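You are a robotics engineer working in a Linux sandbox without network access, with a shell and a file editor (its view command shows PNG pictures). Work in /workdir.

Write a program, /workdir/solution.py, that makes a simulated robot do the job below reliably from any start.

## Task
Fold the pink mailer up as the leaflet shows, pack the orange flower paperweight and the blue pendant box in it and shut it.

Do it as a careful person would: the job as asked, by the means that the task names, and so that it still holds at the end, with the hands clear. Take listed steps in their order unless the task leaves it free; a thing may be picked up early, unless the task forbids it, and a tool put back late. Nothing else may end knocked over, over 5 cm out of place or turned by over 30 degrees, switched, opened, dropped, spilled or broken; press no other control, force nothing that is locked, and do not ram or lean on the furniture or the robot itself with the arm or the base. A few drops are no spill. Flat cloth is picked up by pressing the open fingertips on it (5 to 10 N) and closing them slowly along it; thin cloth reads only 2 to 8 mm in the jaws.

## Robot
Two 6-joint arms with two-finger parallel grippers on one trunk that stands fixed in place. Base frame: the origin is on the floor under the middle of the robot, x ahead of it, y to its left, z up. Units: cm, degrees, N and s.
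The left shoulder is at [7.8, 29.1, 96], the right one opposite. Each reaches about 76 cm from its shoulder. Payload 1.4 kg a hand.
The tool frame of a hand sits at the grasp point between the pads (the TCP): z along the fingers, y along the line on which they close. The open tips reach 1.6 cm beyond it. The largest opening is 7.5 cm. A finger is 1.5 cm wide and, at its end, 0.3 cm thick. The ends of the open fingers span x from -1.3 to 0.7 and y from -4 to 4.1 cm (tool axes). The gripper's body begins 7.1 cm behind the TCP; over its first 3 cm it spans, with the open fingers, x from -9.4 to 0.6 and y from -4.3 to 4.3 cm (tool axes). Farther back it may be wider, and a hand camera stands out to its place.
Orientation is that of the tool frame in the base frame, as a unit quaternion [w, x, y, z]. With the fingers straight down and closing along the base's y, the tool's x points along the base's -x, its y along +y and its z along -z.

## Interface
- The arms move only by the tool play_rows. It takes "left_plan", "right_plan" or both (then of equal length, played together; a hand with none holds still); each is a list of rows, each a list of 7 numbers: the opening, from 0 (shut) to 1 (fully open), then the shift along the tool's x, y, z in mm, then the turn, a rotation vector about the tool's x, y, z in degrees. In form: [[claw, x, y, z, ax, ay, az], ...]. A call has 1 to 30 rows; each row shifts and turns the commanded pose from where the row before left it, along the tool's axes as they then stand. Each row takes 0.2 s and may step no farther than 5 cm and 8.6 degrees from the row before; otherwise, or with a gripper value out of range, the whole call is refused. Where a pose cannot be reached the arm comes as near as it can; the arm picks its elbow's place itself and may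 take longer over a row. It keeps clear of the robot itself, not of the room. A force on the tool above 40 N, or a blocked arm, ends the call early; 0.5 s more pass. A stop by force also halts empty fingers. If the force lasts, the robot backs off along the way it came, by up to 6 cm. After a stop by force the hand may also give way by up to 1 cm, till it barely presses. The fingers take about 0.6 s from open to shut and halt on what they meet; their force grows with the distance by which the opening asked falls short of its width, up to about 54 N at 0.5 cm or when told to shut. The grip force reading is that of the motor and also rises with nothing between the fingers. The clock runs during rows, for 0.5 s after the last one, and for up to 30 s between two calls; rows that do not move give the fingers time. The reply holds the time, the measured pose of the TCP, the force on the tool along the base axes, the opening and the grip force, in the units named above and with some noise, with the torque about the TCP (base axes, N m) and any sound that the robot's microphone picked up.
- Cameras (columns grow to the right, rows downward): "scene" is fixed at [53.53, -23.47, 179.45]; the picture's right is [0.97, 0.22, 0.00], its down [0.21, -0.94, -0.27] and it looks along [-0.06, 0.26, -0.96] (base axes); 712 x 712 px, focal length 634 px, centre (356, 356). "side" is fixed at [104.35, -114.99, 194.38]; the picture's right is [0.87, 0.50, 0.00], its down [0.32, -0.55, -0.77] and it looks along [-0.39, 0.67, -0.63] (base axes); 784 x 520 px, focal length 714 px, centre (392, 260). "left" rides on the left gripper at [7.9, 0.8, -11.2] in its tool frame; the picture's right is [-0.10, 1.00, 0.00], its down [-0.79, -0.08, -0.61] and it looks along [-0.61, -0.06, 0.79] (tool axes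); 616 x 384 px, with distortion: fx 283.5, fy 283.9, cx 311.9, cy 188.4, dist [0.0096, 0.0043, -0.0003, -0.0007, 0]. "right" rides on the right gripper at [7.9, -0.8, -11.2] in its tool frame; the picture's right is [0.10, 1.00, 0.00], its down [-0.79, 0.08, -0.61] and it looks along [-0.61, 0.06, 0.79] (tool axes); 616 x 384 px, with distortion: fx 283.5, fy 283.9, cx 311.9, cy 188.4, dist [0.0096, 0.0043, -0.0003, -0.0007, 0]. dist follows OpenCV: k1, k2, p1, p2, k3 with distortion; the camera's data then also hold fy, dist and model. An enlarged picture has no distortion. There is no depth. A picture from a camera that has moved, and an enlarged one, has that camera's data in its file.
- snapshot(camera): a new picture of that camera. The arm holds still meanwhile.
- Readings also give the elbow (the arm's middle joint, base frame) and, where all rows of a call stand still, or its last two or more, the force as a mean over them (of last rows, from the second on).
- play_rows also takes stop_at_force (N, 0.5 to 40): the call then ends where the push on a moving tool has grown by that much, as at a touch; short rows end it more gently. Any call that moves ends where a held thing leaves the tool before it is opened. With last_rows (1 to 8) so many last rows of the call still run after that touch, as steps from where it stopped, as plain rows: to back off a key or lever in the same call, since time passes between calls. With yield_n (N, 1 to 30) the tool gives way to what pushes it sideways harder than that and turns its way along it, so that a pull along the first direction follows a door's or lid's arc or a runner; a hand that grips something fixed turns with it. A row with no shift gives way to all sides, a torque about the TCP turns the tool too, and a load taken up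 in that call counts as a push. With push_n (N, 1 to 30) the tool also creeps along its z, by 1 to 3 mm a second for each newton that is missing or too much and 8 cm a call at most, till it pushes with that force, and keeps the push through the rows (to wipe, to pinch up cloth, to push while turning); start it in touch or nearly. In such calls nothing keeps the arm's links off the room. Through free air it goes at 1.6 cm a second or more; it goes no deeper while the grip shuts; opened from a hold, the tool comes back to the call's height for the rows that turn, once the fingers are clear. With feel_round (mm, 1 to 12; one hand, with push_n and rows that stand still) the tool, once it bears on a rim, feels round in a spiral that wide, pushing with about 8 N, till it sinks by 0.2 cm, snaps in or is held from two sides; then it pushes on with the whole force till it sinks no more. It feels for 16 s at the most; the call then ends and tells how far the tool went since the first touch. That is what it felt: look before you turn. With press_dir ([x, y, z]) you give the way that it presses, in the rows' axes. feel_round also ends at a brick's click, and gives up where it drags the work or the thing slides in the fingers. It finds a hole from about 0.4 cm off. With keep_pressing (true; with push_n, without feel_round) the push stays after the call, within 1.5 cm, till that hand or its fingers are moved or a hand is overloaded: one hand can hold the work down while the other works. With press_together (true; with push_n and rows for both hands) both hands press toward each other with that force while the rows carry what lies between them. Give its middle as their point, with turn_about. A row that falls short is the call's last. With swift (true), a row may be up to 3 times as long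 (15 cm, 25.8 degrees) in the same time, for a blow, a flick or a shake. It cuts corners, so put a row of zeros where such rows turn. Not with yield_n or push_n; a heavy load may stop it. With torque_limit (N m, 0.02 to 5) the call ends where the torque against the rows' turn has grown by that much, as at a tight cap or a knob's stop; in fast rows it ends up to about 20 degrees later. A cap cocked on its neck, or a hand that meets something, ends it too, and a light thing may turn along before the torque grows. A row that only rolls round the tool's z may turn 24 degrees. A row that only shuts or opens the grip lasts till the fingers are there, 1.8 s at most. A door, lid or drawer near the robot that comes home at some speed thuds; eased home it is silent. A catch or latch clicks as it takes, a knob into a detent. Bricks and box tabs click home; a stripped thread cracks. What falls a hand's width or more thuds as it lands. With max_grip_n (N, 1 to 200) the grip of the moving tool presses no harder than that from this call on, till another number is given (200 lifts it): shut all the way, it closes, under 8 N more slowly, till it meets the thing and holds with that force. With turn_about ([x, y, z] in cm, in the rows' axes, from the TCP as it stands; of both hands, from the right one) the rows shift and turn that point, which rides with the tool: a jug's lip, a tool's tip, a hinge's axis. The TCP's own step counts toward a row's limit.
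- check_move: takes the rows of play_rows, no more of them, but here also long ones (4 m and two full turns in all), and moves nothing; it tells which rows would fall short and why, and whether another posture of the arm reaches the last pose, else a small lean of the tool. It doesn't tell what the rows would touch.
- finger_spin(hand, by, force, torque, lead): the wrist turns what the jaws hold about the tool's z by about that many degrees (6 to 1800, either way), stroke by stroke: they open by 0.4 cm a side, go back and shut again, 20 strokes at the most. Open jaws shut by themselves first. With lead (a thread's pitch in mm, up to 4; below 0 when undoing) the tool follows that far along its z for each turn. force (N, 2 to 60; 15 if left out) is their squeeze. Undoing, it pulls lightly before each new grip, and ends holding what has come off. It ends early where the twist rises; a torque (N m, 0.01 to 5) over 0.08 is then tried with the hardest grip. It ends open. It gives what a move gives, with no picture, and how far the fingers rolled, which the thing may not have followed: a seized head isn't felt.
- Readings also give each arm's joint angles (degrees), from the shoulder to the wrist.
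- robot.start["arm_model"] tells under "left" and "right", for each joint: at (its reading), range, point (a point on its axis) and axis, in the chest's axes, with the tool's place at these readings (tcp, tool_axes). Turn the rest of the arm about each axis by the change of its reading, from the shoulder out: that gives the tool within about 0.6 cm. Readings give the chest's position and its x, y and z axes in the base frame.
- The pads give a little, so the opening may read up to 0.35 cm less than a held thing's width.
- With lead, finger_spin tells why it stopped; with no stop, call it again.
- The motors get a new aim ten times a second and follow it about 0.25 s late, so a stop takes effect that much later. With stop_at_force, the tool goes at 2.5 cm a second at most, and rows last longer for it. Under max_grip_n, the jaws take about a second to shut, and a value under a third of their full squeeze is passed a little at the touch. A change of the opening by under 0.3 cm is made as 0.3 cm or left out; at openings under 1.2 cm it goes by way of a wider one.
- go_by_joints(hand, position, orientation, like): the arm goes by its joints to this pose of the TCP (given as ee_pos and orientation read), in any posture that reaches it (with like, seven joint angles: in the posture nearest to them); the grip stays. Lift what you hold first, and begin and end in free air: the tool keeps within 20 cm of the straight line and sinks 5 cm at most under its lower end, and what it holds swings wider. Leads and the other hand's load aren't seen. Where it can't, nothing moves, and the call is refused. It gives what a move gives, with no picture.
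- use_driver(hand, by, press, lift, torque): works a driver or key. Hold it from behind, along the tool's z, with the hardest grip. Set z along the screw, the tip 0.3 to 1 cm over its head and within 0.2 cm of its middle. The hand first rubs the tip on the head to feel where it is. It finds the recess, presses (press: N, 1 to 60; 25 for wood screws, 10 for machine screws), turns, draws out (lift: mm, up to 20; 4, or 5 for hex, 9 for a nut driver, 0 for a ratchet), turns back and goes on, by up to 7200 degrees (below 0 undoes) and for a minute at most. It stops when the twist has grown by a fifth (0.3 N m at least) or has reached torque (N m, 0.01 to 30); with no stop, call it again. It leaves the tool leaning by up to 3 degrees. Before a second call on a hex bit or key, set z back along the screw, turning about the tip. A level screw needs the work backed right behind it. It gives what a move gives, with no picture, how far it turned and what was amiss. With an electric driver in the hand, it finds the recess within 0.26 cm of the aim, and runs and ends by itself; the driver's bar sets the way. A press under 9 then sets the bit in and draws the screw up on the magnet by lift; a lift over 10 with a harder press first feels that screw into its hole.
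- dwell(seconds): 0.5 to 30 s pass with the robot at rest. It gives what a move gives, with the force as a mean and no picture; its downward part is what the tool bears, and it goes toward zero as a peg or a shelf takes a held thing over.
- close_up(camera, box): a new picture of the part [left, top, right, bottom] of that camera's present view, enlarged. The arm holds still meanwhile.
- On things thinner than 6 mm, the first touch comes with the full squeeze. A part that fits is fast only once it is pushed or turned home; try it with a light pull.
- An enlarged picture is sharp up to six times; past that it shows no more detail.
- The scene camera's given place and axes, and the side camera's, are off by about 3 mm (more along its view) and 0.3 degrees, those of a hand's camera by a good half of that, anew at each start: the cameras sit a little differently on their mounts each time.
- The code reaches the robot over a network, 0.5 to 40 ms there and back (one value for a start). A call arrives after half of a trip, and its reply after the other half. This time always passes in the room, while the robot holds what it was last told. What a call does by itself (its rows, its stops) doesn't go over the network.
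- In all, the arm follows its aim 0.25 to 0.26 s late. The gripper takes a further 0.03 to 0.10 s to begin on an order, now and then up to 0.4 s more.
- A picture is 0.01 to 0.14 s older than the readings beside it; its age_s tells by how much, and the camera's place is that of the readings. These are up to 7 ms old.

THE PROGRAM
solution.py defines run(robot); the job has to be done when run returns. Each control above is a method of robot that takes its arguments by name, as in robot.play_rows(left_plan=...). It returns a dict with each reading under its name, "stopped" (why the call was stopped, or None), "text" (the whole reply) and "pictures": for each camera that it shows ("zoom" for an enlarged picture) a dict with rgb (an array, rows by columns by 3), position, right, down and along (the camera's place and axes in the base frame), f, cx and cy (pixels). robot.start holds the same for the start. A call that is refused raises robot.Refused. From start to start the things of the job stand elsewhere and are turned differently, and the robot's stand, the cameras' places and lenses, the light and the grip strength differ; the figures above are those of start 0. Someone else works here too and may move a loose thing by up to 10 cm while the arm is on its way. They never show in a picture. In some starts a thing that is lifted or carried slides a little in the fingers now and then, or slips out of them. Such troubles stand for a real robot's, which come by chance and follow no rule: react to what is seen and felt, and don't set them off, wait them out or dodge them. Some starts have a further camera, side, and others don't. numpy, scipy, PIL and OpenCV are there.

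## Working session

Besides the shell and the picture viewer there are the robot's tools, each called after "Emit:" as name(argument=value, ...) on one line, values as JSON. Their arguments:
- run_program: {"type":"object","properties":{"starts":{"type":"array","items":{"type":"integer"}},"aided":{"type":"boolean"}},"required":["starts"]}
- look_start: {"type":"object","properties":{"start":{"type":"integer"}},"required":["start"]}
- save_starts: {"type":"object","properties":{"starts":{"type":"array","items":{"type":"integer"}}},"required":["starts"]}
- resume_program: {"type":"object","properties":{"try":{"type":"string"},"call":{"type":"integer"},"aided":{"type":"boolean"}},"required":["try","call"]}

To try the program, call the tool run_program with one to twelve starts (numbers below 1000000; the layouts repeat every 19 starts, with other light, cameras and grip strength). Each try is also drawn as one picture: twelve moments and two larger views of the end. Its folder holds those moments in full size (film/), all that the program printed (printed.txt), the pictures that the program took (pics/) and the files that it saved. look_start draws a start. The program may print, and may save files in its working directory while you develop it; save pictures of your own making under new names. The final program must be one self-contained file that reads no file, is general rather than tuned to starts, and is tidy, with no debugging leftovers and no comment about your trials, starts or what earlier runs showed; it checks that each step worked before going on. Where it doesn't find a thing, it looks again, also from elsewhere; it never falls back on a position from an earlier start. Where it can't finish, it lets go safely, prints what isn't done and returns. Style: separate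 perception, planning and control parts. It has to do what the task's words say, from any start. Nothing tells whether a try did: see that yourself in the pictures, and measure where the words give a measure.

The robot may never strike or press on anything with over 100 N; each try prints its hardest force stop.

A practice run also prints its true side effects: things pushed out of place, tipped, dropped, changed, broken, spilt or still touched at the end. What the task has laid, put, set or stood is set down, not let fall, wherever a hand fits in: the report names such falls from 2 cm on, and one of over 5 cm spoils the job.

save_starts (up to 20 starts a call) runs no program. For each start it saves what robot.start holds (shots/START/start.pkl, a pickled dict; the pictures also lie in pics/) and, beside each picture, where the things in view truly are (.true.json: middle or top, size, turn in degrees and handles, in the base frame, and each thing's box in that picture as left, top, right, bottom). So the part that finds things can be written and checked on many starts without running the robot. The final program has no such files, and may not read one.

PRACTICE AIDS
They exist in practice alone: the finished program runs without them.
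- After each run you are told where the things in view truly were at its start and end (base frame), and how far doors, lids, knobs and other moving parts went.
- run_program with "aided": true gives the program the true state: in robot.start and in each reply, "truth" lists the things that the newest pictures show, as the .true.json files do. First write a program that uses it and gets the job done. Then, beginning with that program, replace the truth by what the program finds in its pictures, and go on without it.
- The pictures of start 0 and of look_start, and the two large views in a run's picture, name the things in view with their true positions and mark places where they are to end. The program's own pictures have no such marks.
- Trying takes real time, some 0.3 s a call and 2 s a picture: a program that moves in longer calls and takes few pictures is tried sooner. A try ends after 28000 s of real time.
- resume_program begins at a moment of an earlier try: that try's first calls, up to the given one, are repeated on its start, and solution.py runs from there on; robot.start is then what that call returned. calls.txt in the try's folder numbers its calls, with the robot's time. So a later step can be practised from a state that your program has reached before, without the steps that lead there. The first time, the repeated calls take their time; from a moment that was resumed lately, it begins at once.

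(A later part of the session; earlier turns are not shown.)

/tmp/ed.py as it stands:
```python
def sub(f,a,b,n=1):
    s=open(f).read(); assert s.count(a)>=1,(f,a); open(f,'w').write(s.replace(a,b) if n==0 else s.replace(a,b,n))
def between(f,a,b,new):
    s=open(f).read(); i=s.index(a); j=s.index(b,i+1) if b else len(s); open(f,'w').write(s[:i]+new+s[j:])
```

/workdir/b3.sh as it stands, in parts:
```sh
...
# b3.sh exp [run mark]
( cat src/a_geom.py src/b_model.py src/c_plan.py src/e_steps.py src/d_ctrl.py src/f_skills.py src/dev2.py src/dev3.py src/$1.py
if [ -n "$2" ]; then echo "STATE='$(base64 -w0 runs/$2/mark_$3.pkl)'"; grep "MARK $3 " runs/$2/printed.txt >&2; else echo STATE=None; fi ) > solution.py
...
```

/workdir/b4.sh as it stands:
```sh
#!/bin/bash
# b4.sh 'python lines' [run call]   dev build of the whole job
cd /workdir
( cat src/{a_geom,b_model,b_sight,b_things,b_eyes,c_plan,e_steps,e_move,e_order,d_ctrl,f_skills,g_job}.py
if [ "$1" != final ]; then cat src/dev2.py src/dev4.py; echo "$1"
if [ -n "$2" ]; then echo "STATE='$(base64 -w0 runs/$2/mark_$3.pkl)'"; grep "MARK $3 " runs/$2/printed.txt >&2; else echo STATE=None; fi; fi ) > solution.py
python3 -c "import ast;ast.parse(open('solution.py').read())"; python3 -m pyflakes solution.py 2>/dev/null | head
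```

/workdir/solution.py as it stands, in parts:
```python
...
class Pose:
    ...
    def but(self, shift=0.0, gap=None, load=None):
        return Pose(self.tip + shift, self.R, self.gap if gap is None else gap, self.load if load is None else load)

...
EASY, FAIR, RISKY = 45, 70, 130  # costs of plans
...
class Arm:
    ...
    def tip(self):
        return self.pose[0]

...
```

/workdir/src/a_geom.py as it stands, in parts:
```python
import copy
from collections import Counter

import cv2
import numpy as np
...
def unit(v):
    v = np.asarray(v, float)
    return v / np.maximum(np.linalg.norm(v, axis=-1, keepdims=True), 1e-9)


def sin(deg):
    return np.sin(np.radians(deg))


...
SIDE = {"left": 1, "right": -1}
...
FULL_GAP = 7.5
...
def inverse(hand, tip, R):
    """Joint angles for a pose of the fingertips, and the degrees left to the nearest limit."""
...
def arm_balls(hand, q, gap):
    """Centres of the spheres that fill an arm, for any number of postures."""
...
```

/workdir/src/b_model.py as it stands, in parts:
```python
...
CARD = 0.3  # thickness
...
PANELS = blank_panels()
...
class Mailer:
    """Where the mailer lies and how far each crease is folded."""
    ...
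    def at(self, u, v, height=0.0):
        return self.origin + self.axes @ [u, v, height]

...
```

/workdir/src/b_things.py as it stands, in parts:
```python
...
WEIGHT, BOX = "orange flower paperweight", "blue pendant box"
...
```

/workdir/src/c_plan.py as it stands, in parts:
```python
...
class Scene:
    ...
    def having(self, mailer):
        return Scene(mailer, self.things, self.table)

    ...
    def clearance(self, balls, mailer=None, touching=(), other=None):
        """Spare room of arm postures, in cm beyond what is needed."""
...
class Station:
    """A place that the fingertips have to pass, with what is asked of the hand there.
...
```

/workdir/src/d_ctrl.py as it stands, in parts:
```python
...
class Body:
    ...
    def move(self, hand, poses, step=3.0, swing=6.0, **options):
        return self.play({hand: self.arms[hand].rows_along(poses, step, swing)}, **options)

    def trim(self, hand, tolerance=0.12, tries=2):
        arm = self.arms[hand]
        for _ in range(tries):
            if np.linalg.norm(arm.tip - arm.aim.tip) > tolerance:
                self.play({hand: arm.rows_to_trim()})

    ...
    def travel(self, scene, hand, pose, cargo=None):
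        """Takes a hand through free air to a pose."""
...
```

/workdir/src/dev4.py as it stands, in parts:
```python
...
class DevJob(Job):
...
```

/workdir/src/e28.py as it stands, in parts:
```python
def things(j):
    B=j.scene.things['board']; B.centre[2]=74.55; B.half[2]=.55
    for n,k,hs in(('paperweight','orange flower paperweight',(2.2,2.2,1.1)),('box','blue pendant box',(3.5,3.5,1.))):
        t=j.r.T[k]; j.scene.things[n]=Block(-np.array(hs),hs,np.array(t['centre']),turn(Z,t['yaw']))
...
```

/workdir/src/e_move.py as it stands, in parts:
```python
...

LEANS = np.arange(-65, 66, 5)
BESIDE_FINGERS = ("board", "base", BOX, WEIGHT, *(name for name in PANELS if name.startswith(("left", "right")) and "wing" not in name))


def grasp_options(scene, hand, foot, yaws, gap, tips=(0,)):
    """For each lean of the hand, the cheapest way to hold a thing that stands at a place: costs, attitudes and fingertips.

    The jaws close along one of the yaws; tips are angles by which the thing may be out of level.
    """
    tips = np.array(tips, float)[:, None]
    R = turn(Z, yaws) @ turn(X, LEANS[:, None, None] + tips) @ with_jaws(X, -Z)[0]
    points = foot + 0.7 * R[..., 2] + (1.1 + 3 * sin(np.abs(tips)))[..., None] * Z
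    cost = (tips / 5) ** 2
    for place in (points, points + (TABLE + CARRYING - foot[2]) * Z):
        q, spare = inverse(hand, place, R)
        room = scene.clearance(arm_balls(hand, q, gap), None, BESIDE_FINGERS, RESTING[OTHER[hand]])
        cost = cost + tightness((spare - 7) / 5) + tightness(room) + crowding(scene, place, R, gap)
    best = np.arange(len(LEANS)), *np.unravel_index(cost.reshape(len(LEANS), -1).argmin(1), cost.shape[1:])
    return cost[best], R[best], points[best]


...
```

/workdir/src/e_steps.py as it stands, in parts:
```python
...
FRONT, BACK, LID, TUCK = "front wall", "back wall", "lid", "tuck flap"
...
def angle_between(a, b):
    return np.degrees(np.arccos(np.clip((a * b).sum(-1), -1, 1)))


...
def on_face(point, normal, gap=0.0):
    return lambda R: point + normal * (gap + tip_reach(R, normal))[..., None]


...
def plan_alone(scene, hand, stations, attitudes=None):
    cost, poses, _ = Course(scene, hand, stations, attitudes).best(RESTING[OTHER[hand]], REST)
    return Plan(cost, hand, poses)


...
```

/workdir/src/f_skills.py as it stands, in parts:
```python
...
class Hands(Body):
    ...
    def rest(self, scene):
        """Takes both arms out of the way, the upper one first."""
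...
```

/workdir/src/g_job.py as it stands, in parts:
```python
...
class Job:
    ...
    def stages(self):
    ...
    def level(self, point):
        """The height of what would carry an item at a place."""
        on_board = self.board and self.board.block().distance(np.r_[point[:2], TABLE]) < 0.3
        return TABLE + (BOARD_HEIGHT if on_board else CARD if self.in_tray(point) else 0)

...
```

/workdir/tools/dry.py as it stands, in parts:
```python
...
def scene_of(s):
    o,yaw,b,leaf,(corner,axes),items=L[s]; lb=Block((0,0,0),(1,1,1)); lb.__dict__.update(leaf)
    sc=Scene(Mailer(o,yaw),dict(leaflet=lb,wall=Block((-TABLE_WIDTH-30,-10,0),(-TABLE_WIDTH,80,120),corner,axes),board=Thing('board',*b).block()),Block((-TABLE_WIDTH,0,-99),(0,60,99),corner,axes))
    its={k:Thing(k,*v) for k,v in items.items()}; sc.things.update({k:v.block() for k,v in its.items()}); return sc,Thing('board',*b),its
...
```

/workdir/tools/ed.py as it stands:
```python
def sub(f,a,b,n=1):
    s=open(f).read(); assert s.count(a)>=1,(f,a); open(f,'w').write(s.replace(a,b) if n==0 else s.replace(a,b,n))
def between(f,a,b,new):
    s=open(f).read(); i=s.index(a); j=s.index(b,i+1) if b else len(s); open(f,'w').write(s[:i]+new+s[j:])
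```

```bash
cd /workdir; cat > /tmp/t.py <<'EOF'
import sys; sys.path.insert(0,'/workdir/tools')
from dry import *
F={FRONT:90,BACK:90,**{f'{h} {k}':v for h in SIDE for k,v in (('front ear',90),('back ear',90),('outer wall',90),('wall top',80),('inner wall',100))}}
for s,p in ((1,(43,14,-82)),(2,(41,17,-82))):
    sc,b,it=scene_of(s); sc=sc.having(Mailer(p[:2],p[2],F)); del sc.things[WEIGHT]; del sc.things[BOX]; i=it[BOX]
    for hand in SIDE:
      for askew in (0,12,-12,24,-24,90):
        c,R,P=grasp_options(sc,hand,i.foot,np.array([0,180])+i.yaw+askew,FULL_GAP); k=c.argmin(); q,sp=inverse(hand,P[k],R[k]); q2,sp2=inverse(hand,P[k]+6.1*Z,R[k])
        print(s,hand,askew,LEANS[k],c[k].round(),q.round(),sp.round(1),sp2.round(1),sc.clearance(arm_balls(hand,q,7.5),None,BESIDE_FINGERS).round(1))
EOF
timeout 500 python3 /tmp/t.py
```

```text
1 left 0 65 2360.0 [  43.  100.   14.   27.  147. -134.] -93.6 -86.7 -2.6
1 left 12 -65 4449.0 [ 41.  92.  14.  50. 152.  62.] -141.6 -142.8 -2.9
1 left -12 65 1273.0 [  41.  102.   14.   13.  137. -150.] -57.0 -49.1 -2.5
1 left 24 -55 7811.0 [ 39.  89.  14.  74. 145.  87.] -201.6 -205.5 -2.0
1 left -24 55 906.0 [  38.   99.   14.   20.  121. -155.] -37.5 -37.0 -2.4
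1 left 90 60 1134.0 [ 21. 100.  14.  15.  53. 154.] -40.6 -36.3 -3.8
1 right 0 -55 115.0 [17. 77. 45.  3. 83. -5.] 8.4 7.9 -2.1
1 right 12 -65 150.0 [ 13.  75.  56. -15.  69. -10.] 13.1 13.7 -3.3
1 right -12 -55 115.0 [19. 77. 45.  3. 95.  4.] 8.6 8.1 -2.1
1 right 24 -65 156.0 [ 11.  80.  45.  -4.  56. -18.] 8.3 9.0 -3.3
1 right -24 -65 149.0 [ 22.  75.  58. -16. 109.   9.] 13.5 14.1 -3.3
1 right 90 -35 4451.0 [ 23.  86.  14.  79. 125.  88.] -141.6 -148.5 2.3
2 left 0 -40 1709.0 [ 22.  86.  14.  79.  50. -88.] -65.5 -71.8 -0.7
2 left 12 -65 702.0 [ 17.  91.  14.  59.  26. -72.] -24.8 -26.3 -3.2
2 left -12 -20 1968.0 [ 32.  85.  14.  81. 110.  89.] -73.2 -81.0 -0.8
2 left 24 -60 112.0 [ 18.  76.  44.  27.  36. -52.] 8.1 7.2 -1.9
2 left -24 -50 1108.0 [ 40.  88.  14.  72. 140.  82.] -48.7 -53.4 0.6
2 left 90 -50 57.0 [32. 59. 78. -7. 98.  7.] 21.9 21.2 0.3
2 right 0 -45 5.0 [ 22.  67.  56.  22.  59. -37.] 12.9 11.4 0.9
2 right 12 -50 68.0 [ 20.  73.  46.  31.  48. -49.] 9.1 7.3 -0.5
2 right -12 -45 2.0 [ 24.  63.  66.  11.  67. -25.] 17.0 15.8 0.9
2 right 24 -65 315.0 [ 16.  86.  26.  43.  28. -62.] 1.0 -0.4 -3.3
2 right -24 -40 1.0 [ 26.  63.  63.  15.  78. -15.] 15.7 14.2 2.0
2 right 90 -50 63.0 [ 37.  70.  51.  26. 131.  46.] 11.1 9.6 0.3
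```

```bash
cd /workdir; python3 - <<'EOF'
import sys; sys.path.insert(0,'tools')
from ed import *
f='src/e_move.py'
sub(f,"LEANS = np.arange(-65, 66, 5)\n","LEANS = np.arange(-60, 61, 4)\n")
sub(f,'''def grasp_options(scene, hand, foot, yaws, gap, tips=(0,)):''','''def grasp_options(scene, hand, foot, yaws, gap, short, tips=(0,)):''')
sub(f,'''    The jaws close along one of the yaws; tips are angles by which the thing may be out of level.''','''    The jaws close along one of the yaws, so far short of the thing's middle; tips are angles by which it may be out of level.''')
sub(f,'''    points = foot + 0.7 * R[..., 2] + (1.1 + 3 * sin(np.abs(tips)))[..., None] * Z''','''    points = foot + 0.7 * R[..., 2] - short * unit(R[..., 2] * [1, 1, 0]) + (1.1 + short / 6 + 3 * sin(np.abs(tips)))[..., None] * Z''')
sub(f,'''    for hand in SIDE:
        up = grasp_options(others, hand, item.foot, both_ways(own), FULL_GAP)
        down = grasp_options(others, hand, foot, both_ways(yaws), width + 1, (0, -7, 7, -14, 14))
        cost = up[0] + down[0] + (LEANS / 25) ** 2
''','''    for hand, short in product(SIDE, (0, 2.4) if item.name == BOX and askew == 0 else (0,)):
        up = grasp_options(others, hand, item.foot, both_ways(own), FULL_GAP, short)
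        down = grasp_options(others, hand, foot, both_ways(yaws), width + 1, short, (0, -7, 7, -14, 14))
        cost = up[0] + down[0] + (LEANS / 25) ** 2 + 5 * short
''')
sub('src/a_geom.py',"from collections import Counter\n","from collections import Counter\nfrom itertools import product\n")
EOF
cat > /tmp/t.py <<'EOF'
import sys; sys.path.insert(0,'/workdir/tools')
from dry import *
F={FRONT:90,BACK:90,**{f'{h} {k}':v for h in SIDE for k,v in (('front ear',90),('back ear',90),('outer wall',90),('wall top',80),('inner wall',100))}}
for s,p in ((1,(43,14,-82)),(2,(41,17,-82)),(18,(43,14,-82)),(8,(43,11,-82))):
    sc,b,it=scene_of(s); sc=sc.having(Mailer(p[:2],p[2],F)); del sc.things[WEIGHT]; i=it[BOX]; print(s,i.foot)
    for f in (plan_packing,plan_parking):
        d=f(sc,i); T=d.poses[1]; q,sp=inverse(d.hand,T.tip,T.R); print('  ',d.hand,round(d.cost),angle_between(-T.R[:,2],Z).round(),(T.tip-i.foot)@i.axes,q.round(),sp.round(1),d.others.clearance(arm_balls(d.hand,q,7.5),None,BESIDE_FINGERS).round(1),inverse(d.hand,d.poses[0].tip,T.R)[1].round(1))
EOF
timeout 500 python3 /tmp/t.py
```

```text
1 [72.1 -8.4 75.1]
   right 49 48.0 [ 0.   -1.88  1.03] [17. 74. 46. 13. 84. -6.] 8.8 0.9 7.3
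   right 42 52.0 [ 0.   -1.85  1.07] [16. 71. 55.  3. 83. -5.] 12.6 0.1 11.8
2 [59.6 -0.7 75.1]
   right 80 44.0 [0.   0.49 0.6 ] [ 22.  68.  54.  24.  60. -37.] 12.2 1.2 10.5
   right 37 44.0 [0.   0.49 0.6 ] [ 22.  68.  54.  24.  60. -37.] 12.2 1.2 10.5
18 [ 55.3 -22.3  75.1]
   right 16 32.0 [0.   0.37 0.51] [ 15.  52.  80.  32. 118.  59.] 22.5 4.1 20.7
   right 31 20.0 [-0.    0.24  0.44] [ 11.  56.  69.  44. 107.  57.] 18.0 6.8 15.7
8 [60.5 -6.  75.1]
   left 196 60.0 [0.   1.79 1.15] [ 21.  77.  44.  20.  40. -43.] 8.1 -1.5 7.3
   right 40 44.0 [0.2  0.44 0.6 ] [ 16.  68.  53.  31.  55. -47.] 11.7 0.9 9.8
```

```bash
cd /workdir; cat >> src/dev4.py <<'EOF'
def touch_test(job):
    H=job.hands; m=job.mailer
    for hand in SIDE:
        for lean in (0,35):
            p=m.at(0,8,CARD); lk=lambda R:((angle_between(-R[...,2],Z)-lean)/6)**2
            plan=plan_alone(job.scene,hand,[Station(on_face(p,Z,2.5),lk,touching=tuple(PANELS)),Station(on_face(p,Z),lk,touching=tuple(PANELS),steady=50)])
            if plan.cost>FAIR: continue
            H.travel(job.scene,hand,plan.poses[0]); a=H.arms[hand]; low=plan.poses[1]; H.move(hand,[low.but(.5*Z)]*2,step=.8); H.trim(hand); z=[]
            for f in (3,6): H.move(hand,[low.but(load=-f*Z)]*3,step=.4); z.append(a.tip[2]-low.tip[2])
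            print('TOUCH',hand,angle_between(-low.R[:,2],Z).round(),np.array(z),(a.tip-low.tip)[:2]); H.move(hand,[low,plan.poses[0]])
        H.rest(job.scene)
def with_touch(job):
    g=job.get_ready
    job.stages=lambda:[('ready',lambda:(g(),touch_test(job),job.__dict__.pop('stages')))]+DevJob.stages(job)[1:]
EOF
./b4.sh 'UNTIL=2
def prepare(job):
    g=DevJob.get_ready; DevJob.get_ready=lambda s:(g(s),touch_test(s))'; timeout 300 python3 tools/off2.py 9 | cut -c1-200 | tail -30
```

```text
MARK 56  stage 0 t 0.0 real 16
TOUCH left 0.0 [-1.98 -2.82] [-2.51  0.27]
TOUCH left 32.0 [-2.1  -3.03] [-3.23  0.81]
TOUCH right 40.0 [-4.61 -7.81] [-3.32 -4.91]
STAGE fold up the front wall
STEP raise the edge of the front wall
  plan left 16
   in_place [0.   0.01 0.  ] 0.77 493
LOOK [ 41.65  21.43 -85.54]  cpu 1.7
MARK 95  stage 1 t 0.0 real 18
STEP raise the edge of the front wall
  plan left 16
   in_place [-0.    0.01 -0.01] 0.77 493
LOOK [ 41.65  21.43 -85.55] LFE=1 cpu 1.7
MARK 111  stage 1 t 0.0 real 21
STEP raise the edge of the front wall
  plan left 16
   in_place [-0.    0.01 -0.01] 0.77 493
LOOK [ 41.65  21.43 -85.55] ROW=-1 LFE=1 cpu 1.7
MARK 127  stage 1 t 0.0 real 23
STEP raise the edge of the front wall
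  plan left 16
LOOK [ 41.65  21.43 -85.55] RFE=-1 ROW=-1 RWT=1 RIW=1 LFE=2 cpu 1.7
MARK 142  stage 1 t 0.0 real 25
STEP raise the edge of the front wall
  plan left 16
LOOK [ 41.65  21.43 -85.55] RFE=-1 ROW=-1 RWT=1 RIW=1 LFE=2 cpu 1.7
MARK 157  stage 1 t 0.0 real 27
STUCK failed to raise the edge of the front wall
cpu 26.6
```

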